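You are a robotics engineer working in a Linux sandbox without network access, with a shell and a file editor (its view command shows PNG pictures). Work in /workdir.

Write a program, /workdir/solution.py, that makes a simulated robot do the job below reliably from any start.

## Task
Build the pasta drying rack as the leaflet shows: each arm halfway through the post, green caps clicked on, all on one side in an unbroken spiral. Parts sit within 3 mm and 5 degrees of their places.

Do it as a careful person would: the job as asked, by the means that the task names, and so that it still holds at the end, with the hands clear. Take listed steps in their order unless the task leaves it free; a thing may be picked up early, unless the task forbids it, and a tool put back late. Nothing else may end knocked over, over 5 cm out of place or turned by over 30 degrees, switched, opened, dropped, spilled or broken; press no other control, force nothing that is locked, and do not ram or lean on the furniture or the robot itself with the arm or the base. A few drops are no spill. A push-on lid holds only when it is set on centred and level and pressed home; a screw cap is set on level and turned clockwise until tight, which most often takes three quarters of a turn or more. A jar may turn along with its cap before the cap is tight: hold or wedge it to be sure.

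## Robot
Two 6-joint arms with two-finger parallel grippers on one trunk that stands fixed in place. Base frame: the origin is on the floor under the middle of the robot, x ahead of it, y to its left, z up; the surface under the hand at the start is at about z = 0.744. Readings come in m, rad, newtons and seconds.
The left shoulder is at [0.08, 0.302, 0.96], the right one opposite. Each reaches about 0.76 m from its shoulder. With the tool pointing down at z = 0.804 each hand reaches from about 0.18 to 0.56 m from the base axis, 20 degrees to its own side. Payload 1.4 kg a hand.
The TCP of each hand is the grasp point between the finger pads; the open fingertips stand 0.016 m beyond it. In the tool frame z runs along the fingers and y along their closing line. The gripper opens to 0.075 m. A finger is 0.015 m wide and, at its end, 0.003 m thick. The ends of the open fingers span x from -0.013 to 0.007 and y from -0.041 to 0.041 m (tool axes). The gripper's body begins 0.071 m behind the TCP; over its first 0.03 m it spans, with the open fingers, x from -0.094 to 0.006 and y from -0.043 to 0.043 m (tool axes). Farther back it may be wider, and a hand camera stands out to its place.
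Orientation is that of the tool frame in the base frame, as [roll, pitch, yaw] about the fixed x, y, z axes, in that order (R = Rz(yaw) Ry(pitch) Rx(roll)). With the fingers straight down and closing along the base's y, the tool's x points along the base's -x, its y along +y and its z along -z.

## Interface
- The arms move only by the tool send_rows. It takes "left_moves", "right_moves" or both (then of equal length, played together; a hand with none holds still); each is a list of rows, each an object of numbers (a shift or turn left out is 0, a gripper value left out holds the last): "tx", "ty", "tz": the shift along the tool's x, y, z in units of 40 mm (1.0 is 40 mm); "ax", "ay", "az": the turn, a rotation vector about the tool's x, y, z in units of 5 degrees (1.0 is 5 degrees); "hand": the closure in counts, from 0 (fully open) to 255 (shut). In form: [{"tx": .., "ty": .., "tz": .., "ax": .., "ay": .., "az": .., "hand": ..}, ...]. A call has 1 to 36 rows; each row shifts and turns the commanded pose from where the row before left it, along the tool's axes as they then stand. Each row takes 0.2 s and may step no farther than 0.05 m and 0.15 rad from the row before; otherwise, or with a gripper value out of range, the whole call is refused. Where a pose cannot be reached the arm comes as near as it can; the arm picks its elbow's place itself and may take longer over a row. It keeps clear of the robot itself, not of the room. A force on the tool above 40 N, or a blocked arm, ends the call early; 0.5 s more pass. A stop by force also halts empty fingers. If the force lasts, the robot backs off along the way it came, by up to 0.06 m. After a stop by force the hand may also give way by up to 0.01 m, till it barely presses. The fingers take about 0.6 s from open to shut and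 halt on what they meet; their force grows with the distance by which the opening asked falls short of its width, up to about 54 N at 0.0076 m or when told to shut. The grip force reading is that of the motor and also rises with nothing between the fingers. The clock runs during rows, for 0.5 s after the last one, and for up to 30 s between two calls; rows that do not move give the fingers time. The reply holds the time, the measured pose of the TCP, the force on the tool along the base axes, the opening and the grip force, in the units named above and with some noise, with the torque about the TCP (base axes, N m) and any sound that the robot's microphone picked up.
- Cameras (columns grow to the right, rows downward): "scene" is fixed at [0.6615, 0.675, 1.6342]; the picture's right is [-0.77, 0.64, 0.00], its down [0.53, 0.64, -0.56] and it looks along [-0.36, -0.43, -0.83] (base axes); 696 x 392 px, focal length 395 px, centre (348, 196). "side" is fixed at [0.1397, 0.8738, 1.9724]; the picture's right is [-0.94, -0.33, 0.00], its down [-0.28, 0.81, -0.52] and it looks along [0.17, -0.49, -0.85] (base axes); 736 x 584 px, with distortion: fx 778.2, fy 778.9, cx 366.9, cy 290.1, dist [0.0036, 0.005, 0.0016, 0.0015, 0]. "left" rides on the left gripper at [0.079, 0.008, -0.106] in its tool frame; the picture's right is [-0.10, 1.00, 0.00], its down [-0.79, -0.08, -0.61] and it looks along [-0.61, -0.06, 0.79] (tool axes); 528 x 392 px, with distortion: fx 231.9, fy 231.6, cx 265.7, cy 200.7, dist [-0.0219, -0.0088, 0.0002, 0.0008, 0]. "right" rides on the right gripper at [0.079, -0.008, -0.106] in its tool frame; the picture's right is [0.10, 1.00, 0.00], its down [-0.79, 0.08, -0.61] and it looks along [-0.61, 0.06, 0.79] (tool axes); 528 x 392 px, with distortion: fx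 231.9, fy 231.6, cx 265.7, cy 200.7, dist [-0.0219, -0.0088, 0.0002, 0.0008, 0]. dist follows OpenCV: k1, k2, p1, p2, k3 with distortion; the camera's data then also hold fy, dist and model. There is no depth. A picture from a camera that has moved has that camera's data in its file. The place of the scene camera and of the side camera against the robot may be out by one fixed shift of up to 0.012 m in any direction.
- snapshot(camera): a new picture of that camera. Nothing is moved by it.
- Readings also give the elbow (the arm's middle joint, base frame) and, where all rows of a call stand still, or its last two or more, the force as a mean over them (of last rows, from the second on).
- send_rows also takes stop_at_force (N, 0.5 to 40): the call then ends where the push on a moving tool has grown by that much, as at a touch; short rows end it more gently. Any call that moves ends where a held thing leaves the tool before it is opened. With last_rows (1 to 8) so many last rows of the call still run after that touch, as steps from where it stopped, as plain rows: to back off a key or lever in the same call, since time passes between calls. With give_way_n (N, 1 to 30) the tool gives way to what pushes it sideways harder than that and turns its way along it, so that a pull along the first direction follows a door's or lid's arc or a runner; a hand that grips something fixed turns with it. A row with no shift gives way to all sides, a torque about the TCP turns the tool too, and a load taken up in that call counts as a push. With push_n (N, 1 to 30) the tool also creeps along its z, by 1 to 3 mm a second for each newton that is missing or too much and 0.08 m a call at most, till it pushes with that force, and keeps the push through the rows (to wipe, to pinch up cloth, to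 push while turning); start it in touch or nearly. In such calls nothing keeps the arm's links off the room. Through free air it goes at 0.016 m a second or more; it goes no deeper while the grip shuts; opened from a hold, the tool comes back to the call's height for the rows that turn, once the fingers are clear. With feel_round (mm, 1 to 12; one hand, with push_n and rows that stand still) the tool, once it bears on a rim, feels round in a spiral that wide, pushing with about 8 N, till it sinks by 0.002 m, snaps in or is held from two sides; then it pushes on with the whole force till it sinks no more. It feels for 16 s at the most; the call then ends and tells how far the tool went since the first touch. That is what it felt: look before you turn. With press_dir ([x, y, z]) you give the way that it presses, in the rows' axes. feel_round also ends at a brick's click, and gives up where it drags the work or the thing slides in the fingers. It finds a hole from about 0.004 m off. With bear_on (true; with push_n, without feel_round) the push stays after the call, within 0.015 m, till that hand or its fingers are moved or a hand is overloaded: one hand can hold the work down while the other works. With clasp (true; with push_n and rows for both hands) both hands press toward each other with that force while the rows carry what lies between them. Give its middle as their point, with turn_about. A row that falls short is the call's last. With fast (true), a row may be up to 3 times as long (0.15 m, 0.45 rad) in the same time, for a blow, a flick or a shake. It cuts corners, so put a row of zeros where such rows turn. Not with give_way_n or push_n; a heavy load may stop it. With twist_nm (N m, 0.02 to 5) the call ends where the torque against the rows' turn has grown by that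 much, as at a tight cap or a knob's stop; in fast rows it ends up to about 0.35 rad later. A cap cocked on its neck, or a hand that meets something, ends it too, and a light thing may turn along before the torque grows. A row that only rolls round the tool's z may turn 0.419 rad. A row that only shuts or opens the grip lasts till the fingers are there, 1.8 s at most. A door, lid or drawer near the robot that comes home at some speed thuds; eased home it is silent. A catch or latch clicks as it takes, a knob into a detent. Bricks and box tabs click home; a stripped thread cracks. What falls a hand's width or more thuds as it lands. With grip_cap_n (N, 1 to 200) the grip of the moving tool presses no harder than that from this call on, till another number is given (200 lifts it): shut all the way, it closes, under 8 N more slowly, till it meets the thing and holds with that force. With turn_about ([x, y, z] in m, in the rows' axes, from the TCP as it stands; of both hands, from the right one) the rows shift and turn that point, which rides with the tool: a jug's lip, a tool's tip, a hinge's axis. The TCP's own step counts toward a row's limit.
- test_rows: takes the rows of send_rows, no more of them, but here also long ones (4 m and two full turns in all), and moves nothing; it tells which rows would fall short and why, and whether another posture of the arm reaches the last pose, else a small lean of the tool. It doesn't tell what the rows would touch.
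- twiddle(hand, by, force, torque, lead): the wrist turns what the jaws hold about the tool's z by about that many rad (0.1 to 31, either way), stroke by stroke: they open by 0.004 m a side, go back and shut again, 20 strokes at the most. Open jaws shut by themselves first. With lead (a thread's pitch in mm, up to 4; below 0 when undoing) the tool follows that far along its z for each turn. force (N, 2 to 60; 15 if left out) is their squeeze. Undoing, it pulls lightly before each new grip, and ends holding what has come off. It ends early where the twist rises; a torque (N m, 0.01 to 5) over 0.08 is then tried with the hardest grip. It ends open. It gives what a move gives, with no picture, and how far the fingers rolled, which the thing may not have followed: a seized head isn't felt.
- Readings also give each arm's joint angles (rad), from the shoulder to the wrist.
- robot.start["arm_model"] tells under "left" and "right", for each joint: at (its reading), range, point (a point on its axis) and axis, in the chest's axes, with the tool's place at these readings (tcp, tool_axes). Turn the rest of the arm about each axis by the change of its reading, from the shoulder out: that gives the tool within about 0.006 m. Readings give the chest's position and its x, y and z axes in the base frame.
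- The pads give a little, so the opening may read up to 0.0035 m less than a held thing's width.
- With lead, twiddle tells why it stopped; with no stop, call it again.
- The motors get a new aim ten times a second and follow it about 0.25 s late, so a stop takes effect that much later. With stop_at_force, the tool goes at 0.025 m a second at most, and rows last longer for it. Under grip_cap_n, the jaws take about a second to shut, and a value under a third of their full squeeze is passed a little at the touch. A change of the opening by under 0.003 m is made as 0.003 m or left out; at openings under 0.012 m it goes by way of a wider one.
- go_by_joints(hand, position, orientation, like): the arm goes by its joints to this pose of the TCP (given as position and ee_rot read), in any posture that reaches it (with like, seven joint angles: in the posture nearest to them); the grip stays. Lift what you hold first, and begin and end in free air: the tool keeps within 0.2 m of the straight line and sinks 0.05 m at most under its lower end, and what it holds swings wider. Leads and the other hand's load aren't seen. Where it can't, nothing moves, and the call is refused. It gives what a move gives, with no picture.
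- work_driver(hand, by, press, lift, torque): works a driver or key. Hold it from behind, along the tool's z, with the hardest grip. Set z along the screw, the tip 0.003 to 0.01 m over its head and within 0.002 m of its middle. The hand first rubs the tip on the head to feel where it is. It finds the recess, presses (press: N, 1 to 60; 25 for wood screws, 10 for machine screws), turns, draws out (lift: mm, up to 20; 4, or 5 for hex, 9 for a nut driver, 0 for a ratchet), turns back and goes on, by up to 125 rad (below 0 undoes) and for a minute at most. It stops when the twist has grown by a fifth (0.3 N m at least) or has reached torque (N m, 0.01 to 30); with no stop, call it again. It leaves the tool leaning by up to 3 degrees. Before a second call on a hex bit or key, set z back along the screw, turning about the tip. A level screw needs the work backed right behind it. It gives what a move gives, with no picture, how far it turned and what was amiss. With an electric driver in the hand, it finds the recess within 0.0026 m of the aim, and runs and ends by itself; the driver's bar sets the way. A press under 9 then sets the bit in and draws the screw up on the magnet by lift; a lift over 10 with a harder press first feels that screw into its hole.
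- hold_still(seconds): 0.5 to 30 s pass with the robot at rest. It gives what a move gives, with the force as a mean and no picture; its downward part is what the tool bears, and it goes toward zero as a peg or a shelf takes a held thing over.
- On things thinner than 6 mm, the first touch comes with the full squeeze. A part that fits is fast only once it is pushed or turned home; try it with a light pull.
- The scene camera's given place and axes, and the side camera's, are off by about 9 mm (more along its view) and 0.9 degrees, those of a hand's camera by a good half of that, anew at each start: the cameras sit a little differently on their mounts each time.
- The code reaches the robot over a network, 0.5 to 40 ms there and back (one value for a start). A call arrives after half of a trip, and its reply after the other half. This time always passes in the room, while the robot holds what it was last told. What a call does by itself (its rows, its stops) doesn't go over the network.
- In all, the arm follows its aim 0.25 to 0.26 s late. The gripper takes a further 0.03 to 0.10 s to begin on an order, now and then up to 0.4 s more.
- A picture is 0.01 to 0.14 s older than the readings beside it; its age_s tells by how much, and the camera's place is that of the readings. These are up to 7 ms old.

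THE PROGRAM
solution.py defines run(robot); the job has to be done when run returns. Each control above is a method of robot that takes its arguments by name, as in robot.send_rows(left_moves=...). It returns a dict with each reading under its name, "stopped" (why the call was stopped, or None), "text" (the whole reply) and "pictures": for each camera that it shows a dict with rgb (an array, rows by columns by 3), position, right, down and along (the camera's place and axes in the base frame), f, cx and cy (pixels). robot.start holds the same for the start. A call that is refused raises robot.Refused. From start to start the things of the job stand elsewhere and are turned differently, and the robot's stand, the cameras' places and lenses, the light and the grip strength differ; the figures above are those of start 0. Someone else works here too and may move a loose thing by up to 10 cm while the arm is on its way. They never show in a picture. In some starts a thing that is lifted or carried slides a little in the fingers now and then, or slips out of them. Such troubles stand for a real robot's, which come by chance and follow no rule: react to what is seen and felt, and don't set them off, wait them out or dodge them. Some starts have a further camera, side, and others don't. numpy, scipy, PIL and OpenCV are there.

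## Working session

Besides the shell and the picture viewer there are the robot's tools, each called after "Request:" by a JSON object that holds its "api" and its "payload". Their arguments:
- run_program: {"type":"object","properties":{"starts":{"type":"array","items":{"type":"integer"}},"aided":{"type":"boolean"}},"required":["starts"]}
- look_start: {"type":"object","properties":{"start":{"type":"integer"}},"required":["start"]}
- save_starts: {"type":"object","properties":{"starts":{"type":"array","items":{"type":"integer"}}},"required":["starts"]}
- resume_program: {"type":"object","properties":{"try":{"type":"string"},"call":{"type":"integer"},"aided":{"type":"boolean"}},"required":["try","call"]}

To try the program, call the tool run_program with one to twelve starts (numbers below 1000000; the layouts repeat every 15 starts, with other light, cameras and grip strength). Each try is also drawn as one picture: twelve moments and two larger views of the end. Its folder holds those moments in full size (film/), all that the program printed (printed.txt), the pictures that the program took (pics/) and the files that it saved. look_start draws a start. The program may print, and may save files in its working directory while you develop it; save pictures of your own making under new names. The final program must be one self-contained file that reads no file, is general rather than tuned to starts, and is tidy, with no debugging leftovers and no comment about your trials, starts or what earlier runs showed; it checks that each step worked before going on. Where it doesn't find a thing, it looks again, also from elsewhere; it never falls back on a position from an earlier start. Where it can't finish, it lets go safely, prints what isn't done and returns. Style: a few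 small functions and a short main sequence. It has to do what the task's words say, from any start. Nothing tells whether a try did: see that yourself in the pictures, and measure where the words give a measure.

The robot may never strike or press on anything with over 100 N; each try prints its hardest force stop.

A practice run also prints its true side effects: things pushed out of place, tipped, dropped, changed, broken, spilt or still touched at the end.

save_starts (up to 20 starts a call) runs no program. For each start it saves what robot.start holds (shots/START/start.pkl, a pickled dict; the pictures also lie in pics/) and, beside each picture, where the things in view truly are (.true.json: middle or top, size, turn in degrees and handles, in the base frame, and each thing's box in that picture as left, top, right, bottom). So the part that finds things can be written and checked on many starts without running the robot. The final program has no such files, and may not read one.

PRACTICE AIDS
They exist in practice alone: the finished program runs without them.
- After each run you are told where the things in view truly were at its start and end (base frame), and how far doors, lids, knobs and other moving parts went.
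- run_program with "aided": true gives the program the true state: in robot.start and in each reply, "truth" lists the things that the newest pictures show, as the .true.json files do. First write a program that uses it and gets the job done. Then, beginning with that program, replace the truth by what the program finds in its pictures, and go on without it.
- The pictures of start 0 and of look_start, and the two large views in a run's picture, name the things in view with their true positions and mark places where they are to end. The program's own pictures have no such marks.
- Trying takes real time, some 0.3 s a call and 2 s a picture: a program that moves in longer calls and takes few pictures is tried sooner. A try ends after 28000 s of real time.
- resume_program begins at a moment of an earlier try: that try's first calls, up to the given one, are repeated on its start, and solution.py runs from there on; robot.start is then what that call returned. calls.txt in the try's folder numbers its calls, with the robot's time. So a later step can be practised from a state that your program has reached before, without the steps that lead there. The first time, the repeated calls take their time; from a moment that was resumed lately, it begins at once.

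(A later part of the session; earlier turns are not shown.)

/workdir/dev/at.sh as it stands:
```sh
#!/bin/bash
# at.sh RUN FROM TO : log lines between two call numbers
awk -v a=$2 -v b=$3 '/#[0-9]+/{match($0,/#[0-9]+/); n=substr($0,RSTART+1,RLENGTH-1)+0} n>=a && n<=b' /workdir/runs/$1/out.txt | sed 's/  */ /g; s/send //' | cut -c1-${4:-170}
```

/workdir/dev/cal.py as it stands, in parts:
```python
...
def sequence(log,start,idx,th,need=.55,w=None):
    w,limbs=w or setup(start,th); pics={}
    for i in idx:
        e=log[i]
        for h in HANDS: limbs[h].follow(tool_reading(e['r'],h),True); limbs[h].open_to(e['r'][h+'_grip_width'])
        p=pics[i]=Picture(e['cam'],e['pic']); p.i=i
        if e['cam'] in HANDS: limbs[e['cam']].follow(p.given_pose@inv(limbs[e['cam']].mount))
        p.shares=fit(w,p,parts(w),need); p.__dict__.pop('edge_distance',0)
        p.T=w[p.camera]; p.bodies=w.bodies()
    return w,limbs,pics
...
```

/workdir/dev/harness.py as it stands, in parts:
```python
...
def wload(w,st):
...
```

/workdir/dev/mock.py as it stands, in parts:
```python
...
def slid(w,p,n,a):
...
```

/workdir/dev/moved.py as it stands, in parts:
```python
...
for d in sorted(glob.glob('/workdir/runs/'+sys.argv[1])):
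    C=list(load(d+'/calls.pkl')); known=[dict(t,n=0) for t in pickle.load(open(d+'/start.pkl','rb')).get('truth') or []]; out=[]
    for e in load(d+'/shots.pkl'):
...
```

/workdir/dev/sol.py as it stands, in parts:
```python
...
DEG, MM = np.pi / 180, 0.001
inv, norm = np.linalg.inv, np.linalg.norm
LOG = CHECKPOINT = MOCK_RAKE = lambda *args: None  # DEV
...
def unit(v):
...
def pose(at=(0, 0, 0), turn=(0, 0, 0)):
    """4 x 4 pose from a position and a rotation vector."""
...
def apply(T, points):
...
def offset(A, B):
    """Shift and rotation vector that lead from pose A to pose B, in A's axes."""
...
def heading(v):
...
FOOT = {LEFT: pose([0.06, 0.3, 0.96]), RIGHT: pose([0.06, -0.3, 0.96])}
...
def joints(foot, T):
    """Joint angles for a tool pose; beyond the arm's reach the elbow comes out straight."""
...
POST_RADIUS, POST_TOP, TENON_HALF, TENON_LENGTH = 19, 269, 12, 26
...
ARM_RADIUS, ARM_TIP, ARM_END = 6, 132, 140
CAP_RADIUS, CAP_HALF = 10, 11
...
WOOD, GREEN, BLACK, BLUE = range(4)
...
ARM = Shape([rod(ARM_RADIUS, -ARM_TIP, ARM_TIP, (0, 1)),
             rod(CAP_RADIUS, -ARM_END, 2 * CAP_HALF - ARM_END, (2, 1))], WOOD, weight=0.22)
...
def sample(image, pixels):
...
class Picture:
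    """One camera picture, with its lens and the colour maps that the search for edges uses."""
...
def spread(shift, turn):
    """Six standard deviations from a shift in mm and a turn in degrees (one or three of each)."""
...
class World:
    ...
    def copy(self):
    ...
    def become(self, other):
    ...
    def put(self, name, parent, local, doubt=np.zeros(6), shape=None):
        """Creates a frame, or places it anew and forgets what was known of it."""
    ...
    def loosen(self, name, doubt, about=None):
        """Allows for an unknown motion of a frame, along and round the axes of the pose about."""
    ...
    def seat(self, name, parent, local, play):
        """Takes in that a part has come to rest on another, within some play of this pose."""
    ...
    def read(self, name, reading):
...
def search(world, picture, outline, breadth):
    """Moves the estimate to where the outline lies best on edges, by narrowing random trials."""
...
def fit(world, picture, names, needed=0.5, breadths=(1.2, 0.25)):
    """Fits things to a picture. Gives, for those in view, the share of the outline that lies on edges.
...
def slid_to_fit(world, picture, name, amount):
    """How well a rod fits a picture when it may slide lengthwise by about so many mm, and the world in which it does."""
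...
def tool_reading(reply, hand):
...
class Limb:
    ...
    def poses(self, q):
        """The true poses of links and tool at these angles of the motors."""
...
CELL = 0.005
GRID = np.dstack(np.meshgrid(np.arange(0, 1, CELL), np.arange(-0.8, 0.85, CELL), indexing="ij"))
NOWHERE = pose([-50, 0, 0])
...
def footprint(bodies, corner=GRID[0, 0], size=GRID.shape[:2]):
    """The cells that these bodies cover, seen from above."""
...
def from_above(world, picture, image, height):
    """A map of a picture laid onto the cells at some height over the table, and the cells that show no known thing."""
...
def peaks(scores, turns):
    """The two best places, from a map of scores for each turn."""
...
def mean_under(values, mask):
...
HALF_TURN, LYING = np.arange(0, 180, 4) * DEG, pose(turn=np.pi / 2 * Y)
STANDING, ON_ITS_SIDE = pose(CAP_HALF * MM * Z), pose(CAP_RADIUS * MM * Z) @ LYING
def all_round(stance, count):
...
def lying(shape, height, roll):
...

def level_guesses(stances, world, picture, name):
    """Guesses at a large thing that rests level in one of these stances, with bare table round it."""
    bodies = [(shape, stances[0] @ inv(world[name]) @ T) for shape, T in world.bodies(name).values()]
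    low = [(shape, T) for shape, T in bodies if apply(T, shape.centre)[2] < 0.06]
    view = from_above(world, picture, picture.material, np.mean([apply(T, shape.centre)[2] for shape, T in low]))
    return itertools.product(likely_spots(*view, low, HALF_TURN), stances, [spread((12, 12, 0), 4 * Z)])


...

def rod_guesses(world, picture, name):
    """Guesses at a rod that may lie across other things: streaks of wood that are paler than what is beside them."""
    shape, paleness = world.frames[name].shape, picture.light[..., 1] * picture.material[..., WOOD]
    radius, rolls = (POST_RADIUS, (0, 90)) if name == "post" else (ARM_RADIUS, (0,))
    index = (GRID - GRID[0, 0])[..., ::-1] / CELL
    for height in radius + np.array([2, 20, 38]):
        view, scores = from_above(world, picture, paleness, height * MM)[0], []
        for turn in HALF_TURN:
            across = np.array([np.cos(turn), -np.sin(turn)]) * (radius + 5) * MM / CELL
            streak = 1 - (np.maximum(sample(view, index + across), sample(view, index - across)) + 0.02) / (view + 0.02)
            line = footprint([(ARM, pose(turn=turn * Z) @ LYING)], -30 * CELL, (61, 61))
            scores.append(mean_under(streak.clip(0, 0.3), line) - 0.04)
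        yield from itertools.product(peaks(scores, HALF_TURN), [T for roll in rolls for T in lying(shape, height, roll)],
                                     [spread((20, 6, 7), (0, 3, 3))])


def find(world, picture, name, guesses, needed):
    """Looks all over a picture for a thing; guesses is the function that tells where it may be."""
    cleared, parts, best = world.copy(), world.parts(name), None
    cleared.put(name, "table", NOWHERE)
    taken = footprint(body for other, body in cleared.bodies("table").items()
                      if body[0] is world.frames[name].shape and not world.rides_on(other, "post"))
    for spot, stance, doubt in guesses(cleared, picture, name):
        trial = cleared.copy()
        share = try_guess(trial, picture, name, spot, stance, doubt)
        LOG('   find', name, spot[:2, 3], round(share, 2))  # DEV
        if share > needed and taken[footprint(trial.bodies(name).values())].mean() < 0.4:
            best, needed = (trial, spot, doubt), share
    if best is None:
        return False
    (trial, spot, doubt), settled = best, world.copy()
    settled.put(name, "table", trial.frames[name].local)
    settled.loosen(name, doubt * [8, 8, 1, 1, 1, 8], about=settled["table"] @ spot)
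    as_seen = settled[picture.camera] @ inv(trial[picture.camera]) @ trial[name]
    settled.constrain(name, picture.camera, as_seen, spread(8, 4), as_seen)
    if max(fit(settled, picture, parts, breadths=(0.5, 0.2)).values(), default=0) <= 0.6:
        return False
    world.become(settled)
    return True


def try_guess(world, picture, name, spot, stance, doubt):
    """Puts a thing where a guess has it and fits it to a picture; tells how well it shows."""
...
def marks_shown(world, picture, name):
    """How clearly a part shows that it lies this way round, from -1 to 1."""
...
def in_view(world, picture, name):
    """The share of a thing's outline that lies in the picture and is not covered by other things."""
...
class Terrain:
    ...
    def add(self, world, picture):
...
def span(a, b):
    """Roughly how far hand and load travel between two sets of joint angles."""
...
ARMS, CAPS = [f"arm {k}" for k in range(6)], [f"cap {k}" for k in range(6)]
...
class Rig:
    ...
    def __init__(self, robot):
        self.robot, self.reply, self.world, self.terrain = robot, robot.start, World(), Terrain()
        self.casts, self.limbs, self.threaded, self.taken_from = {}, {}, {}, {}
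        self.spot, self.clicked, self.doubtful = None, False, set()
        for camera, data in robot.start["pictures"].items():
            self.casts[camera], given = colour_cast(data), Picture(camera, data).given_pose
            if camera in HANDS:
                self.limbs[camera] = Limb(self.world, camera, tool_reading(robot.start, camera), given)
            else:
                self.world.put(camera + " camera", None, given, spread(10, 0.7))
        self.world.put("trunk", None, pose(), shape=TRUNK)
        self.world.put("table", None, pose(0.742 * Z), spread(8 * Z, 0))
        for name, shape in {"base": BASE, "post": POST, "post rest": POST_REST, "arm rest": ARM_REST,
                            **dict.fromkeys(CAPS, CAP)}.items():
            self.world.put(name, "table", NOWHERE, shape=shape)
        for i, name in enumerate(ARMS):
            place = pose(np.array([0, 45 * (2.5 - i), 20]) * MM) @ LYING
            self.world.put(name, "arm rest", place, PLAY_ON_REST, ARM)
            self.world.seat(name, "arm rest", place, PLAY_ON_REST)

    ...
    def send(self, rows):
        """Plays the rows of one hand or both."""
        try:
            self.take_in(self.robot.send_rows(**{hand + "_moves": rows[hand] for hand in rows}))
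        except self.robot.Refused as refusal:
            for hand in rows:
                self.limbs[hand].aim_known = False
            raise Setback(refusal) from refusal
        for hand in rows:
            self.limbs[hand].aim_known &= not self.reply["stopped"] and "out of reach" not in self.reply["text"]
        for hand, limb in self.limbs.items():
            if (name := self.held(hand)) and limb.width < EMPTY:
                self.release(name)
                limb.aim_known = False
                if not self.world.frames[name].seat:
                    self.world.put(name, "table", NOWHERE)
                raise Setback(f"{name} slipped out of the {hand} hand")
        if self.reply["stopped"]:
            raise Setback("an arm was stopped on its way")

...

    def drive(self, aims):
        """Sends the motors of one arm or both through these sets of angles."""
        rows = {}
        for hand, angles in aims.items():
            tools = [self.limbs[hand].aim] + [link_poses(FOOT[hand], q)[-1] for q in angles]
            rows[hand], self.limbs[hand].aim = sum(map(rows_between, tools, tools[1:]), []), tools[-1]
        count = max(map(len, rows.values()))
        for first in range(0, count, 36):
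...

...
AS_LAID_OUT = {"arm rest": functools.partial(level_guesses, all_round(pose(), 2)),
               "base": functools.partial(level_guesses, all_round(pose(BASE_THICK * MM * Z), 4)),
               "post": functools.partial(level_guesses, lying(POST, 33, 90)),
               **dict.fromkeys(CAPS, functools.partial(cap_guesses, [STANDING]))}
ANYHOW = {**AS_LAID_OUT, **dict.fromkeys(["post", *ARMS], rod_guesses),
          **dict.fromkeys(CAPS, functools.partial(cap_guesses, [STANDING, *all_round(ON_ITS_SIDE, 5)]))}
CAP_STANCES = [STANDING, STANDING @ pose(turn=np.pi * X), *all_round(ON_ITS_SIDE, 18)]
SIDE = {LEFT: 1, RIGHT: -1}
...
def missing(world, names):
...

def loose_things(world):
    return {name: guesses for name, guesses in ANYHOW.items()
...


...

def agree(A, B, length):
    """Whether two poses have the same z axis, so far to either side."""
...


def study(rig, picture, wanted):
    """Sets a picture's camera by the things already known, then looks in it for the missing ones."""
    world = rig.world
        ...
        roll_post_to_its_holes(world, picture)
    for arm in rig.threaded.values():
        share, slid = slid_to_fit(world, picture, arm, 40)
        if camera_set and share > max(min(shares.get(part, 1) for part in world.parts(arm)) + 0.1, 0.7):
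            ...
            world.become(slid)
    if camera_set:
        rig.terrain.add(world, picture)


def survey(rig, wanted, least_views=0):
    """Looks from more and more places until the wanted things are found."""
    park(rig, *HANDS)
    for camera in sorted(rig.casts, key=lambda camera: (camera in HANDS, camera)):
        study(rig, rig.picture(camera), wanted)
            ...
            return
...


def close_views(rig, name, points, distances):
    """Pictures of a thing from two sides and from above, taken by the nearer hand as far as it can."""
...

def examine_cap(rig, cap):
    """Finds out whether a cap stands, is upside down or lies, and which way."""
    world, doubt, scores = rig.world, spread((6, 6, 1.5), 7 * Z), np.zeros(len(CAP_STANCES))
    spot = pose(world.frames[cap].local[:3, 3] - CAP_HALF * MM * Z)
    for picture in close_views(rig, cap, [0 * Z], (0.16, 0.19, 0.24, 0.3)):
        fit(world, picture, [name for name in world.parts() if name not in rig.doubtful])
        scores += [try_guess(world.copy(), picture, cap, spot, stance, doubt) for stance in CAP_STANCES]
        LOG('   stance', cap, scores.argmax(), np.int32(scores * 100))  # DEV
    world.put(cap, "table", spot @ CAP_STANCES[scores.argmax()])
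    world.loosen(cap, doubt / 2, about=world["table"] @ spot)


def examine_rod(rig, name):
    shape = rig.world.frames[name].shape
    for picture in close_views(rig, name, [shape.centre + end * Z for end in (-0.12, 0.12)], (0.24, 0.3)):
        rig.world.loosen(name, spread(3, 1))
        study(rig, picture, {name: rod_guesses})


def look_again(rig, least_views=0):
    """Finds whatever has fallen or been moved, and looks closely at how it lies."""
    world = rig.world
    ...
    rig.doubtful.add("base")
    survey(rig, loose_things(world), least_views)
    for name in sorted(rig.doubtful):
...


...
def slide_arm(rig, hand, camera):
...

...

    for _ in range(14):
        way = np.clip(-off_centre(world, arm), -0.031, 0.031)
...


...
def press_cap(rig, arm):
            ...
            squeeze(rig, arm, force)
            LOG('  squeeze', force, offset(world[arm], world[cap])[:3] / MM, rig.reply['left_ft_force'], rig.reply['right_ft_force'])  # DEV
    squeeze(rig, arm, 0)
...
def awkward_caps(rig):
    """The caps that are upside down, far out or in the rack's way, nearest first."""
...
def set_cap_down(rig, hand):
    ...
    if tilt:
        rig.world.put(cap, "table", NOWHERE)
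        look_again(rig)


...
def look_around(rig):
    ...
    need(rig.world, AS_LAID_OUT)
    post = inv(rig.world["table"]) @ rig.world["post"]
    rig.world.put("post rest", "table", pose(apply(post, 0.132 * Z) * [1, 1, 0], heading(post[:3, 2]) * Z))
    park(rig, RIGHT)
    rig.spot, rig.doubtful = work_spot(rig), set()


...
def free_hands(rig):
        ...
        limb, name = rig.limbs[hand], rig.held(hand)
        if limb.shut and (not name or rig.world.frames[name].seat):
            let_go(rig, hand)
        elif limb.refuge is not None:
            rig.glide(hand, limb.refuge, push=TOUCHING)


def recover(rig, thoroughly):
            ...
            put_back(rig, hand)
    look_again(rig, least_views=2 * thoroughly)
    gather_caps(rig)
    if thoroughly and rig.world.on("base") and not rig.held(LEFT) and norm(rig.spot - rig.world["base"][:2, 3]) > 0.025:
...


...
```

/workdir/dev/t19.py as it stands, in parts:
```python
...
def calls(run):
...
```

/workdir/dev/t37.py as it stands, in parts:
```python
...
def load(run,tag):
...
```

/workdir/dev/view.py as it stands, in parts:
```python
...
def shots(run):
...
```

```bash
cd /workdir && bash dev/at.sh 026_start41011 168 190 130 | grep -v '^ #' | head -16; echo; bash dev/at.sh 026_start42002 100 160 130 | grep -vE '^ #|settle|see#' | tail -12; echo;  bash dev/at.sh 026_start43008 455 520 110 | grep -vE '^ #|settle|find|see#' | tail -22
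```

```text
 see#170 left p:94 a0:80 a1:95 a2:84 | p[8,8,3]y-154t0 a2[0,0,3]
 settle right [ 1.4 -0.4 -2.7]
 settle right [ 1.3 -1.2 -1.9]
 settle right [ 1.2 -0.7 -0.4]
 settle right [ 0. -0.2 -0.3]
 see#176 left p:92 a1:97 a2:83 | p[8,8,2]y-154t2 a2[3,-4,2]
 dab [ 0. -0.2 -3.3] [-0.1 -0. -0.5] [ 2.7 -2.5 1.5] [ 2.2 -3.4 -10.2 1. -0.4 -0.6]
 see#178 left p:91 a0:44 a1:95 a2:79 | p[8,8,2]y-154t2 a2[2,-4,2]
 settle right [ 2.4 -3.4 -7.2]
 settle right [ 2.2 -3.4 -6.8]
 settle right [ 2.3 -3.6 -6.3]
 settle right [ 2.3 -3.3 -5.7]
 settle right [ 2.6 -3.2 -5.2]
 settle right [ 2.7 -3.1 -5.3]
 settle right [ 2.8 -3.6 -5.3]
 settle right [ 3. -3.4 -5.5]

 best thread arm 0 (30, 4)
 dab [ 0.2 -0. -2.3] [0.3 0. 1.5] [-0.7 0.8 11.7] [10.6 -1. 10.8 0.2 1.1 0.5]
 dab [ 0.4 -0.8 -3.6] [1.1 0.7 1.4] [ 1.6 -0.5 6.8] [-4.2 -0. 1.2 2. -1.6 -0.2]
 dab [ 0.2 -0.9 -3.7] [0.1 0.7 1.1] [-1.2 -0.3 12.7] [10.3 -1.1 13.9 -0.4 2.2 -0.3]
 dab [-0.1 0.7 -2.8] [-0.5 2.2 1.5] [-5.1 3.1 14. ] [-16.7 4.9 11.5 1. -2.8 -0. ]
 dab [-0.5 -0.9 -3.6] [0.1 0.5 0.2] [-1.4 -0.4 12.2] [ 5. -0.2 13.9 -0.2 0.2 0.1]
SETBACK Setback('arm 0 is stuck in the mouth of its hole') ['mount_first_arm', 'mount_arm', 'thread_arm']

 thread -5 [ -1.3 0. -10.9 0.5 0.7 -2. ]
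 thread 0 [ -1.5 0.9 -10.8 1. 0.9 -2. ]
 thread -21 [ -0.2 0.6 -12.4 0.9 -0.6 -1.5]
 thread 0 [ -1.1 0.7 -11.2 1.5 0.3 -1.8]
 thread -21 [ -0.2 0.1 -12.8 1. -0.8 -1.3]
 thread 0 [ -1.2 0.7 -11. 1.3 0.4 -1.7]
 thread -21 [ -0.2 0.6 -12.8 0.8 -0.5 -1.3]
 thread 0 [ -1.4 0.7 -11.4 1.4 0.7 -1.6]
 thread -21 [ -0.2 1.2 -12.6 0.8 -0.8 -1. ]
 thread 0 [ -1. 0.6 -11.2 1.3 0.1 -1.5]
 thread -21 [ -0.2 0.6 -14.6 1. -0.7 -1.1]
 thread 0 [ -1.2 0.6 -11.8 1.3 0.5 -1.7]
 thread -22 [ -0.2 0.3 -14. 1.1 -0.5 -1.2]
 thread 0 [ -1.2 0.6 -12.1 1.5 0.4 -1.6]
 thread -22 [ -0.1 -0.3 -14.7 0.9 -0.6 -0.9]
 thread 0 [ -1.2 0.5 -12.2 1.5 0.4 -1.4]
 thread -22 [ -0.1 -0.1 -15.4 1. -0.7 -0.9]
 thread 0 [ -1.4 0.7 -12.5 1.4 0.8 -1.2]
 thread -22 [ -0.2 -0.2 -14.8 0.8 -0.7 -0.8]
 thread 0 [ -1.2 0.6 -12.2 1.4 0.5 -1.1]
 thread -22 [ -0.1 0.1 -14.3 0.8 -0.9 -0.6]
SETBACK Setback('arm 3 is stuck in the post') ['mount_arm', 'thread_arm', 'slide_arm']
```

```bash
cd /workdir && bash dev/at.sh 026_start41011 158 178 130 | grep -v settle | cut -c1-110; bash dev/at.sh 026_start42002 100 160 100 | grep -E 'see#|dab' ; cd dev; python3 view.py "026_start41011,026_start42002" "[170,176];[$(bash at.sh 026_start42002 100 160 | grep -B1 dab | grep -o 'see#[0-9]*' | head -1 | cut -c5-),159]" 2 1.5 fit
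```

```text
 #158 t207 r n2 [ 392.4 -312.9 763. ] F [-0.9, 0.1, 0.3] w 0.0185
 #159 t209 r n6 [ 391.3 -313.3 812.5] F [-4.3, 0.4, -0.6] w 0.0185
 best thread arm 2 (16, 1)
 #160 t213 r n18 [ 542.4 -339.7 944.3] F [3.6, -1.1, 0.4] w 0.0185
 see#161 right b:100 a2:93 | b[-1,6,0]y-154t0 a2[-2,6,0]
 #162 t218 l n19 [ 559.2 -68.9 1009.1] F [-1.5, 0.9, -0.1] w 0.0679
 see#163 left p:49 a1:70 a2:83 | p[0,5,1]y-154t0 a2[0,-1,3]
 #164 t220 r n3 [ 543.2 -319.7 945.1] F [-4.6, 0.0, -2.3] w 0.0185
 #165 t221 go_b l n0 [ 559.7 -68.2 1008.1] F [-6.8, 2.1, -2.1] w 0.0679
 #166 t222 l n1 [ 565.1 -57.4 1004. ] F [-7.2, 0.9, -1.1] w 0.0679
 see#167 left p:94 a0:40 a1:97 a2:93 | p[7,9,3]y-154t0 a2[0,0,3]
 #168 t223 r n1 [ 545.1 -312.6 947.7] F [6.5, -2.3, 1.6] w 0.0185
 #169 t224 r n1 [ 543.6 -310.4 948.8] F [6.3, -2.2, 0.7] w 0.0185
 see#170 left p:94 a0:80 a1:95 a2:84 | p[8,8,3]y-154t0 a2[0,0,3]
 #171 t225 r n1 [ 543. -309.7 949.6] F [9.5, -1.5, 1.5] w 0.0185
 #172 t226 r n1 [ 543.3 -308.2 950. ] F [5.8, -2.0, 1.7] w 0.0185
 #173 t226 r n1 [ 542.9 -308.2 950.9] F [9.2, -1.8, 1.9] w 0.0185
 #174 t227 r n1 [ 542.4 -305.4 951.2] F [3.8, -1.7, 1.3] w 0.0185
 #175 t229 r n7 [ 542.4 -303.3 953.6] F [-3.7, -2.8, -2.3] w 0.0185
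 see#176 left p:92 a1:97 a2:83 | p[8,8,2]y-154t2 a2[3,-4,2]
 dab [ 0. -0.2 -3.3] [-0.1 -0. -0.5] [ 2.7 -2.5 1.5] [ 2.2 -3.4 -10.2 1. -0.4 -0.6]
 #177 t230 r n1 [ 543.3 -303.4 960.2] F [-0.9, -2.1, -1.1] w 0.0185
 see#178 left p:91 a0:44 a1:95 a2:79 | p[8,8,2]y-154t2 a2[2,-4,2]
 see#102 right b:34 p:92 | b[3,2,2]y1t0 p[2,2,3]y-88t0
 see#104 right b:39 p:95 | b[3,2,2]y1t0 p[2,2,3]y-88t0
 see#114 right b:71 p:67 a0:87 | b[3,2,2]y1t0 p[2,2,3]y-88t0 a0[2,2,2]
 see#116 left p:98 a0:94 | p[2,2,3]y-88t0 a0[3,3,2]
 see#119 left p:96 a0:91 | p[2,2,3]y-88t0 a0[4,2,2]
 see#122 left p:94 a0:73 | p[2,2,3]y-88t0 a0[4,2,2]
 see#126 left p:96 a0:96 | p[3,3,3]y-89t1 a0[7,3,2]
 dab [ 0.2 -0. -2.3] [0.3 0. 1.5] [-0.7 0.8 11.7] [10.6 -1. 10.8 0.2 1.1 0.5]
 see#128 left p:95 a0:94 | p[2,2,3]y-89t1 a0[5,3,2]
 see#135 left p:94 a0:93 | p[2,3,3]y-89t2 a0[3,4,1]
 dab [ 0.4 -0.8 -3.6] [1.1 0.7 1.4] [ 1.6 -0.5 6.8] [-4.2 -0. 1.2 2. -1.6 -0.2]
 see#137 left p:95 a0:99 | p[3,3,3]y-88t1 a0[3,3,2]
 see#143 left p:94 a0:97 | p[2,3,2]y-89t0 a0[8,5,1]
 dab [ 0.2 -0.9 -3.7] [0.1 0.7 1.1] [-1.2 -0.3 12.7] [10.3 -1.1 13.9 -0.4 2.2 -0.3]
 see#145 left p:97 a0:99 | p[2,3,2]y-89t0 a0[8,4,1]
 see#150 left p:97 a0:99 | p[2,2,3]y-89t1 a0[4,4,2]
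 dab [-0.1 0.7 -2.8] [-0.5 2.2 1.5] [-5.1 3.1 14. ] [-16.7 4.9 11.5 1. -2.8 -0. ]
 see#152 left p:94 a0:96 | p[3,3,2]y-88t0 a0[2,5,2]
 see#157 left p:92 a0:99 | p[2,3,2]y-90t0 a0[5,6,1]
 dab [-0.5 -0.9 -3.6] [0.1 0.5 0.2] [-1.4 -0.4 12.2] [ 5. -0.2 13.9 -0.2 0.2 0.1]
 see#159 left p:96 a0:93 | p[2,3,2]y-90t0 a0[8,6,1]
   left  p:63 a0:80 a1:97 a2:87 a4:87 a5:88
   left  p:7 a0:0 a1:41 a2:65 a4:91 a5:88
   left  p:10 a0:96 a1:100 a2:89 a3:69 a4:100 a5:100
   left  p:97 a0:93 a1:100 a2:92 a3:74 a4:100 a5:100
```

View /workdir/tmp/a.png

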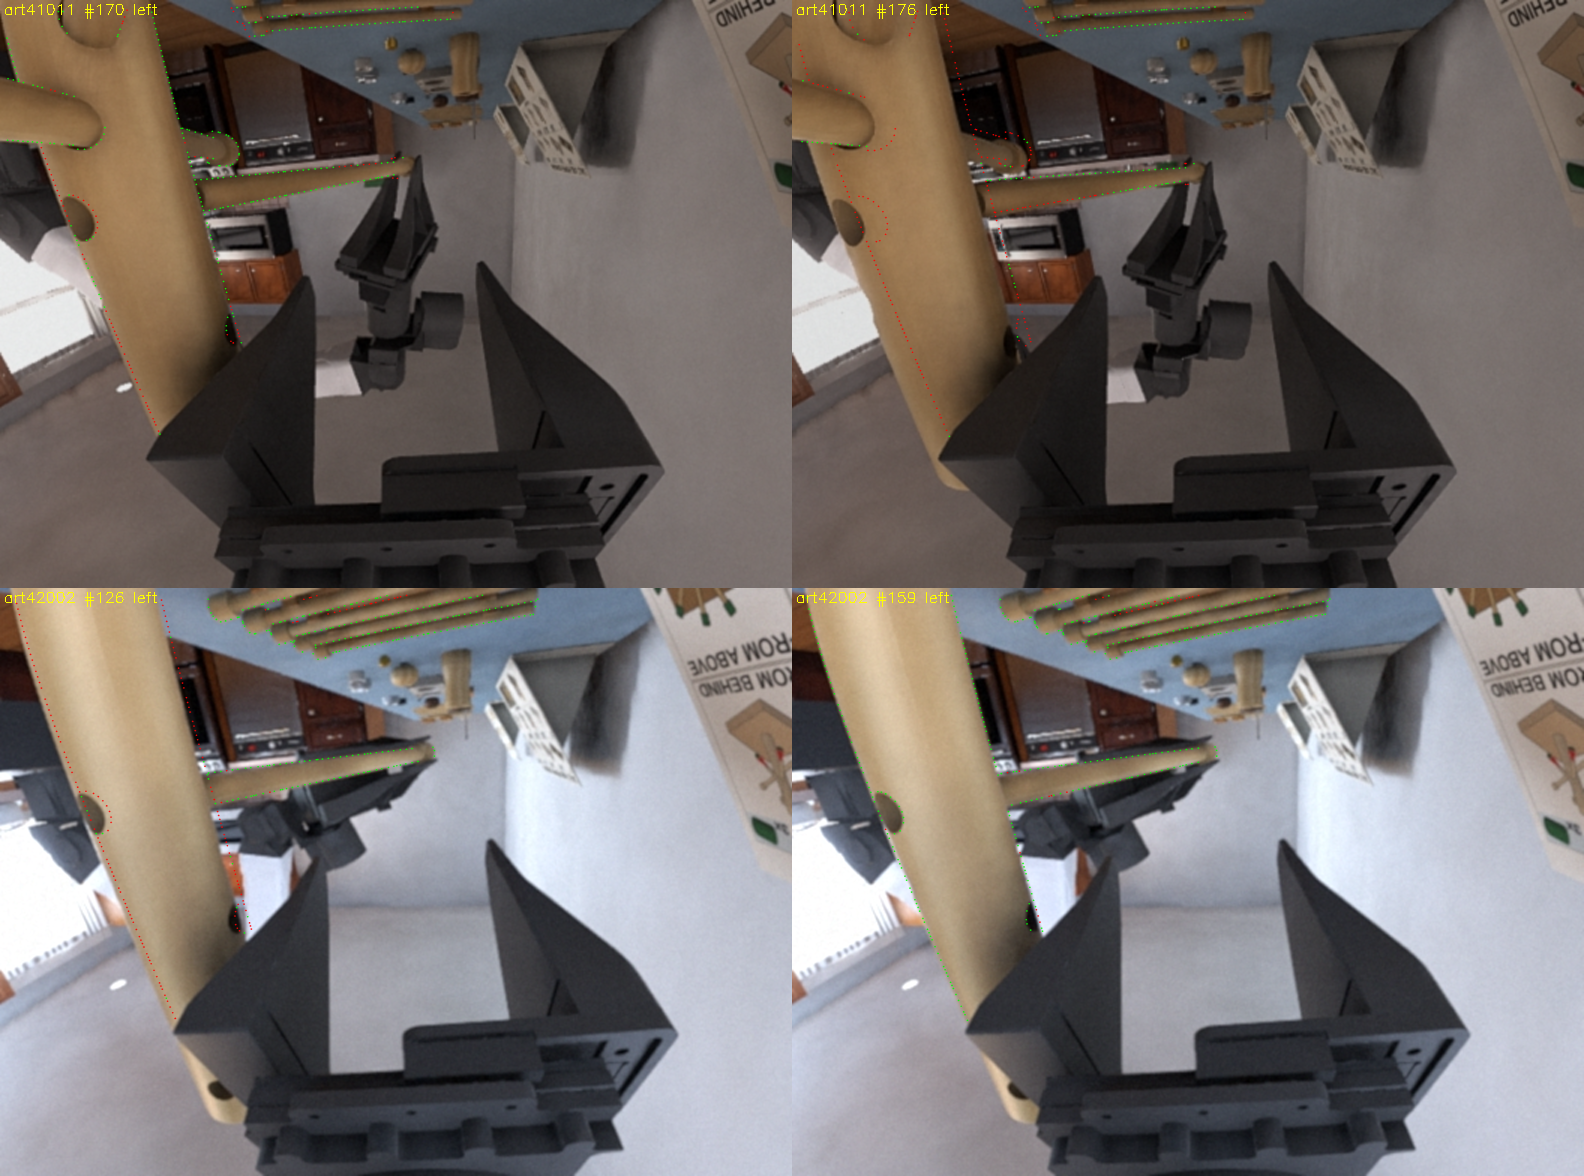

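```bash
cd /workdir && cat > dev/dabs.py <<'E'
import glob,re,sys
for f in sorted(glob.glob(f'/workdir/runs/{sys.argv[1]}_*/out.txt')):
    out=[];cur=None
    for l in open(f):
        m=re.match(r'  best (thread|put on|seat)',l)
        if m: cur=[m[1][0],0,'']; out.append(cur)
        if cur and l.startswith('   dab'): cur[1]+=1
        if cur and not cur[1] and cur[0]=='t' and re.match(r'   see#\d+ right',l): m=re.search(r' p:(\d+)',l); cur[2]='' if m and int(m[1])>=50 else '*'
    print(f[18:28],' '.join(f'{a}{b}{c}' for a,b,c in out if b))
E
python3 dev/dabs.py '02[36]'; python3 - <<'E'
import pickle
f=open('/workdir/runs/026_start42002/shots.pkl','rb'); e=pickle.load(f); print([t for t in e['truth'] if 'arm' in t['name']][0])
E
```

```text
start10014 s2 t1 t1 t1 p1 p1 p1 t1 t1 t1 p1 p1 p1
start1003/ s1
start20006 s3 t1* t1 t1* p1 p1 p1 t1*
start2010/ s3 t1* t1* t1* p1 p1 p1 t1* t1* t1* p1 p1 p1
start3001/ s1 t2* t1 t2 p1 p1 p1 t1* t1 t1* p1 p1 p1
start30014 s1 t1 t1 t1* p1 p1 p1 t1 t1* t1* p1 p1 p1
start4007/ s1 t1 t1* t1* p1 p1 p1 t1 t1 t1 p1 p1 p1
start5013/ s1 t1* t1* t2 p2 p1 p1 t1* t1* t1 p1 p1 p1
start6004/ s1 t7* t12 t12 t12* t12* t12*
start7010/ s2 t1* t2* t1* p1 p1 p1 t1 t1 t1* p1 p1 p1
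start8016/ s1 t1* t1* t1 p1 p1 p1 t2* t1* t1 p1 p1 p1
start9008/ s1 t1* t1* t1 p1 p1 p1 t1* t1* t1 p1 p1 p1
start40003 s1 t1* t1 t1 p1 p1 p1 t1 t1* t1 p1 p1 p1
start40005 s1 t1* t1* t1* p1 p1 p1 t1* t1* t1 p1 p1 p1
start41011 s1 t1* t2 t1* t1 p1 p1 p1 t1* t2 t1* p1 p1 p1
start42002 s1 t5 t1 t1* t1* p1 p1 p1 t1 t1 t1 p1 p1 p1
start43008 s1 t1* t1* t1* p1 p1 p1 t1* t1* t1* p1 p1 p1
start44014 s1 t1* t1* t1 p1 p1 p1 t1 t1
start45005 s1 t1* t1* t1 p1 p2 p2 t1 t1 t1 p1 p1 p1
start46011 s5 t1 t1 t1 p1 p6 p1 t2* t1 t1 p1 p1
start47002 s1 t1 t1* t1* p1 p1 p1 t1 t1 t1* p1 p1 p1
start48008 s1 t1 t1* t1 p1 p1 p1 t1* t1 t1 p1 p1 p1
start49016 s1 t1* t1* t1* p1 p1 p1 t1* t1 t1* p1 p1 p1
start50008 s2 t1* t1* t1* p1 p1 p1 t2 t2* t1 p1 p1 p1
{'name': 'drying rack arm', 'centre': [0.505, -0.178, 0.75], 'size': [0.02, 0.02, 0.272], 'yaw': -81.0, 'tilt': 90, 'foot_top_z': [0.74, 0.761]}
```

```bash
cd /workdir && bash dev/at.sh 026_start43008 421 492 130 | grep -vE '^ #|settle|find|see#' | head -20;  bash dev/at.sh 026_start43008 505 510 130; cd dev; python3 view.py "026_start43008" "[508,510]" 2 1.5 fit
```

```text
SETBACK Setback('arm 3 slipped out of the right hand') ['mount_arm', 'pick', 'withdraw', 'glide', 'follow', 'drive', 'send']
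ARM 3 48
 best take an arm (8, 14)
 best thread arm 3 (7, 0)
 dab [ 0.4 0. -2.8] [-0.1 -0.4 3.2] [-1.3 -0.3 11.4] [-0.8 -0.8 10.9 -0.2 -0. -1.1]
 thread -91 [ -3.4 -0.3 -92.6 -0.4 1.7 -1.4]
 thread -62 [ -2.8 0.2 -62.7 -0.3 1.8 -1.6]
 thread -32 [ -1.9 -0.5 -35.6 -0.4 1.8 -1.7]
 thread -5 [ -1.3 0. -10.9 0.5 0.7 -2. ]
 thread 0 [ -1.5 0.9 -10.8 1. 0.9 -2. ]
 thread -21 [ -0.2 0.6 -12.4 0.9 -0.6 -1.5]
 thread 0 [ -1.1 0.7 -11.2 1.5 0.3 -1.8]
 thread -21 [ -0.2 0.1 -12.8 1. -0.8 -1.3]
 thread 0 [ -1.2 0.7 -11. 1.3 0.4 -1.7]
 thread -21 [ -0.2 0.6 -12.8 0.8 -0.5 -1.3]
 thread 0 [ -1.4 0.7 -11.4 1.4 0.7 -1.6]
 thread -21 [ -0.2 1.2 -12.6 0.8 -0.8 -1. ]
 thread 0 [ -1. 0.6 -11.2 1.3 0.1 -1.5]
 #505 t672 r n4 [437. -49.2 967. ] F [2.7, 2.2, 1.9] w 0.0107
 see#506 left p:96 c0:86 c1:90 a1:93 a2:94 a3:97 | p[2,0,2]y124t0 a3[1,-4,1]
 thread -22 [ -0.1 -0.1 -15.4 1. -0.7 -0.9]
 #507 t674 r n4 [442.8 -40.7 971.6] F [-8.4, -4.9, -3.8] w 0.0107
 see#508 left p:99 c0:89 a1:98 a2:94 a3:99 | p[2,0,2]y124t2 a3[1,-3,1]
 thread 0 [ -1.4 0.7 -12.5 1.4 0.8 -1.2]
 #509 t675 r n4 [437.3 -48.8 967. ] F [5.8, 4.0, 2.4] w 0.0107
 see#510 left p:97 c0:79 c1:100 a1:95 a2:94 a3:98 | p[1,0,2]y124t0 a3[1,-4,1]
 thread -22 [ -0.2 -0.2 -14.8 0.8 -0.7 -0.8]
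   left  p:18 c0:0 c1:0 a1:25 a2:22 a3:96
   left  p:14 c0:10 a1:19 a2:22 a3:96
```

View /workdir/tmp/a.png

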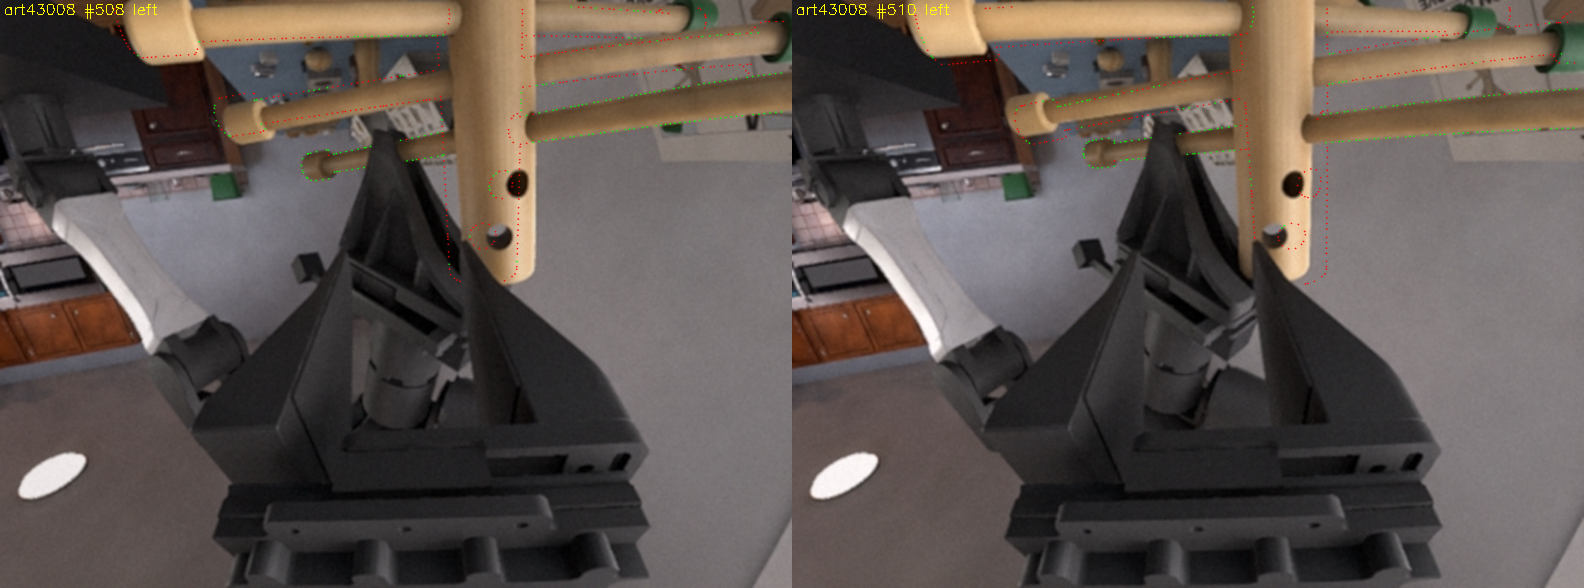

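```bash
cd /workdir && cat dev/e; dev/e <<'E'
cut('e','def rod_guesses','def find(','''def rod_guesses(terrain, former_poses, world, picture, name):
    """Guesses at a rod that may lie across other things: where it was, and streaks paler than the wood beside them."""
    shape, paleness = world.frames[name].shape, picture.light[..., 1] * picture.material[..., WOOD]
    radius, rolls = (POST_RADIUS, (0, 90)) if name == "post" else (ARM_RADIUS, (0,))
    index, doubt = (GRID - GRID[0, 0])[..., ::-1] / CELL, spread((20, 6, 7), (0, 3, 3))
    if name in former_poses:
        former = inv(world["table"]) @ former_poses[name]
        yield spot_under(former, shape.centre), inv(spot_under(former, shape.centre)) @ former, doubt / 2
    for height in radius + np.array([2, 20, 38]):
        view, scores = from_above(world, picture, paleness, height * MM)[0], []
        for turn in HALF_TURN:
            across = np.array([np.cos(turn), -np.sin(turn)]) * (radius + 5) * MM / CELL
            streak = 1 - (np.maximum(sample(view, index + across), sample(view, index - across)) + 0.02) / (view + 0.02)
            line = footprint([(ARM, pose(turn=turn * Z) @ LYING)], -30 * CELL, (61, 61))
            scores.append(mean_under(streak.clip(0, 0.3), line) * (terrain.bare & (terrain.inland > 0.025)) - 0.04)
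        stances = [stance for roll in rolls for stance in lying(shape, height, roll)]
        yield from itertools.product(peaks(scores, HALF_TURN), stances, [doubt])


''')
sub('e','def level_guesses','''def spot_under(T, point):
    """The spot on the table under a point of a lying rod that has this pose."""
    return pose(apply(T, point) * (X + Y), heading(T[:3, 2]) * Z)


def level_guesses''')
sub('m','''    post = inv(rig.world["table"]) @ rig.world["post"]
    rig.world.put("post rest", "table", pose(apply(post, 0.132 * Z) * [1, 1, 0], heading(post[:3, 2]) * Z))
''','''    rig.world.put("post rest", "table", spot_under(rig.world.frames["post"].local, 0.132 * Z))
''')
cut('h','ANYHOW = ','CAP_STANCES','')
cut('h','def loose_things','def agree','''def loose_things(rig):
    """The things that are neither held nor built in, each with a function that guesses where it may have got to."""
    anyhow = {**AS_LAID_OUT,
              **dict.fromkeys(["post", *ARMS], functools.partial(rod_guesses, rig.terrain, rig.taken_from)),
              **dict.fromkeys(CAPS, functools.partial(cap_guesses, [STANDING, *all_round(ON_ITS_SIDE, 5)]))}
    return {name: guesses for name, guesses in anyhow.items()
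            if rig.world.frames[name].parent in ("table", "arm rest") and rig.world.parts(name)}


def review(rig, picture, shares, name, guesses):
    """Forgets a thing that is plainly not where it was, and seeks a better place for one that shows only poorly."""
    world, parts = rig.world, rig.world.parts(name)
    share = np.median([shares.get(part, 1) + 0.1 * marks_shown(world, picture, part) for part in parts])
    steep = unit(world[picture.camera][:3, 3] - world[name][:3, 3])[2] > 0.6
    if share < 0.4 and steep and in_view(world, picture, parts[0]) > 0.7:
        LOG('   forget', name)  # DEV
        world.put(name, "table", NOWHERE)
    elif share < 0.92 and name in rig.doubtful.difference(CAPS, missing(world, [name])):
        second = world.copy()
        found = find(second, picture, name, guesses, max(share + 0.05, 0.8))
        if found and not agree(world[parts[-1]], second[parts[-1]], 0.1):
            LOG('   flip', name, share, 1)  # DEV
            world.become(second)


''')
cut('h','    for arm in rig.threaded.values():\n        share, slid','def survey','''    if camera_set:
        for arm in rig.threaded.values():
            if rig.doubtful.intersection(world.parts(arm)):
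                review_slide(world, picture, shares, arm)
        rig.terrain.add(world, picture)


''')
sub('h','def agree','''def review_slide(world, picture, shares, arm):
    """Takes in that a threaded arm has slid along its hole, if it shows better and no less of it shows that way."""
    before, (share, slid) = min(shares.get(part, 1) for part in world.parts(arm)), slid_to_fit(world, picture, arm, 40)
    if share > max(before + 0.1, 0.7) and share * in_view(slid, picture, arm) > 0.9 * before * in_view(world, picture, arm):
        LOG('   slid', arm, share, offset(world[arm], slid[arm])[2] / MM)  # DEV
        world.become(slid)


def agree''')
cut('h','def examine_cap','def look_again','''def examine_cap(rig, cap):
    """Finds out whether a cap stands, as is likely unless it has fallen, or is upside down or lies, and which way."""
    world, doubt, scores = rig.world, spread((6, 6, 1.5), 7 * Z), np.zeros(len(CAP_STANCES))
    spot = pose(world.frames[cap].local[:3, 3] - CAP_HALF * MM * Z)
    for picture in close_views(rig, cap, [0 * Z], (0.16, 0.19, 0.24, 0.3)):
        fit(world, picture, [name for name in world.parts() if name not in rig.doubtful])
        scores += [try_guess(world.copy(), picture, cap, spot, stance, doubt) - 0.4 for stance in CAP_STANCES]
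        scores[0] += 0.03 if cap in rig.fallen else 0.13
        LOG('   stance', cap, scores.argmax(), np.int32(scores * 100))  # DEV
    world.put(cap, "table", spot @ CAP_STANCES[scores.argmax()] if scores.max() >= 0 else NOWHERE)
    world.loosen(cap, doubt / 2, about=pose(world[cap][:3, 3]))


def examine_rod(rig, name):
    middle, wanted = rig.world.frames[name].shape.centre, {name: loose_things(rig)[name]}
    for picture in close_views(rig, name, [middle - 0.12 * Z, middle + 0.12 * Z], (0.24, 0.3)):
        rig.world.loosen(name, spread(3, 1))
        study(rig, picture, wanted)


''')
sub('h','survey(rig, loose_things(world), least_views)','survey(rig, loose_things(rig), least_views)')
sub('g','self.spot, self.clicked, self.doubtful = None, False, set()','self.spot, self.clicked, self.doubtful, self.fallen = None, False, set(), set()')
sub('g','''                if not self.world.frames[name].seat:
                    self.world.put(name, "table", NOWHERE)
''','''                self.lose(name)
''')
sub('g','''    def drive(self''','''    def lose(self, name):
        """Takes in that a thing may have fallen, unless it has a seat."""
        self.doubtful.add(name)
        if not self.world.frames[name].seat:
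            self.fallen.add(name)
            self.world.put(name, "table", NOWHERE)

    def drive(self''')
sub('l','''        rig.world.put(cap, "table", NOWHERE)
        look_again''','''        rig.lose(cap)
        look_again''')
sub('m','''        if limb.shut and (not name or rig.world.frames[name].seat):
''','''        if limb.shut and (not name or rig.world.frames[name].seat):
            rig.doubtful.update(rig.threaded.values())
''')
sub('m','''    look_again(rig, least_views=2 * thoroughly)
''','''    if thoroughly:
        rig.doubtful.update(ARMS, awkward_caps(rig), rig.fallen)
    look_again(rig, least_views=2 * thoroughly)
''')
sub('k','for _ in range(14):','for _ in range(10):')
E
cd dev; python3 - <<'E'
from cal import *
import pickle,glob
np.set_printoptions(precision=3,suppress=True,linewidth=200)
R=[]
for d in glob.glob('../runs/026_*'):
    f=open(d+'/calls.pkl','rb')
    while 1:
        try: e=pickle.load(f)
        except Exception: break
        for h in HANDS:
          if h+'_moves' in e['kw']:
            T=tool_reading(e['r'],h); q=joints(FOOT[h],T); a=joints(FOOT[h],e['aim'][h]); R.append((span(q,a),norm(offset(T,e['aim'][h])*[1,1,1,.2,.2,.2]),norm(e['r'][h+'_ft_force']),len(e['kw']),e['r'][h+'_grip_width']))
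R=np.array(R); m=(R[:,3]==1)&(R[:,4]>.042)
print(np.percentile(R[m,:2],[50,90,99,99.9,100],axis=0)); print(R[m&(R[:,0]>.02)])
m=(R[:,3]==1)&(R[:,4]<.042); print(np.percentile(R[m,:2],[50,90,99,99.9,100],axis=0)); m=R[:,3]==2; print(np.percentile(R[m,:2],[50,90,99,99.9,100],axis=0))
E
```

```text
#!/bin/bash
# edit script from stdin (kept in tmp/edit.py), then build
[ "$1" = again ] || { echo "import sys; sys.path.insert(0,'/workdir/dev')"; echo "from ed import *"; cat; } > /workdir/tmp/edit.py
rm -rf /workdir/tmp/src_bak; cp -r /workdir/src /workdir/tmp/src_bak
python3 /workdir/tmp/edit.py 2>&1 | tail -4 | cut -c1-300; [ ${PIPESTATUS[0]} = 0 ] || { cp /workdir/tmp/src_bak/* /workdir/src/; exit 1; }
python3 /workdir/dev/build.py && python3 -m py_compile /workdir/solution.py
[[0.006 0.003]
 [0.01  0.005]
 [0.015 0.009]
 [0.023 0.017]
 [0.042 0.022]]
[[0.023 0.003 8.092 1.    0.044]
 [0.042 0.004 8.785 1.    0.044]
 [0.028 0.005 7.788 1.    0.044]
 [0.02  0.002 2.081 1.    0.044]
 [0.022 0.002 8.479 1.    0.044]
 [0.023 0.007 8.201 1.    0.044]
 [0.023 0.006 1.221 1.    0.068]
 [0.022 0.006 8.757 1.    0.044]
 [0.04  0.005 8.968 1.    0.044]
 [0.02  0.003 7.965 1.    0.044]
 [0.022 0.006 1.775 1.    0.044]]
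[[0.006 0.004]
 [0.014 0.01 ]
 [0.033 0.027]
 [0.062 0.098]
 [0.195 0.188]]
[[0.025 0.029]
 [0.065 0.083]
 [0.096 0.126]
 [0.119 0.15 ]
 [0.12  0.161]]
```

```bash
cd /workdir && dev/e <<'E'
sub('m','rig.doubtful.update(ARMS, awkward_caps(rig), rig.fallen)','rig.doubtful.update(rig.threaded.values(), awkward_caps(rig), rig.fallen)')
sub('d','''    def learn_drift''','''    def lag(self):
        """Roughly how far the hand is from where it was last sent."""
        miss = offset(self.poses(self.q)[-1], self.poses(self.wanted)[-1]) * np.repeat([1, 0.2], 3)
        return min(norm(miss), span(self.q, self.wanted))

    def learn_drift''')
sub('g','if span(limb.q, limb.wanted) > (0.07','if limb.lag() > (0.07')
E
cd dev; cat > t51.py <<'E'
"""replay the studies of a recovery: t51.py RUN CKTAG "[calls]" """
from view import *
import t37,time
run=sys.argv[1]; st,S=shots(run); rig,_=t37.load(run,sys.argv[2]); ns=eval(sys.argv[3]); w=rig.world; rig.fallen=set()
before={n:w[n] for n in ARMS+['post']}; harness.wload(w,S[ns[0]]['world']); rig.taken_from.update({n:before[n] for n in missing(w,before)}); gone=missing(w,w.parts()); rig.doubtful={'base',*gone}
sol.LOG=lambda *a:print(*a) if a[0].strip()!='find' or (a[1]!='base' and a[3]>.7) else 0; sol.TRACE=lambda *a:0
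np.set_printoptions(precision=3,suppress=True)
for n in ns:
    e=S[n]
    for k,v in e['world'][0].items(): w.read(k,v[1])
    t=time.time(); study(rig,Picture(e['cam'],e['pic'],rig.casts[e['cam']]),loose_things(rig)); print(n,e['cam'],[(g,w[g][:3,3],w[g][:3,2]) for g in gone],round(time.time()-t))
E
python3 t51.py 026_start44014 step11 "[537,538,539,540]"
```

```text
   find arm 3 [ 0.54  -0.235] 0.78
   find arm 3 [ 0.735 -0.21 ] 0.71
   find arm 3 [ 0.535 -0.215] 0.77
537 scene [('arm 3', array([-50.  ,   0.  ,   0.74]), array([0., 0., 1.]))] 4
   find arm 3 [ 0.491 -0.221] 0.86
   find arm 3 [ 0.49 -0.21] 0.78
   find arm 3 [ 0.445 -0.215] 0.84
   find arm 3 [ 0.485 -0.235] 0.84
   find arm 3 [ 0.89  -0.235] 0.84
   find arm 3 [ 0.89  -0.235] 0.86
538 side [('arm 3', array([ 0.88 , -0.242,  0.78 ]), array([-0.05 , -0.999,  0.009]))] 2
   find arm 3 [0.46  0.175] 0.8
   find arm 3 [0.43  0.145] 0.71
539 left [('arm 3', array([ 0.88 , -0.242,  0.78 ]), array([-0.05 , -0.999,  0.009]))] 4
   find arm 3 [ 0.491 -0.221] 0.82
   find arm 3 [ 0.505 -0.215] 0.77
   find arm 3 [ 0.45 -0.22] 0.77
   find arm 3 [ 0.485 -0.22 ] 0.78
   find arm 3 [ 0.525 -0.22 ] 0.82
   flip arm 3 0.0 1
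540 right [('arm 3', array([ 0.49 , -0.221,  0.758]), array([ 0.997,  0.077, -0.006]))] 2
```

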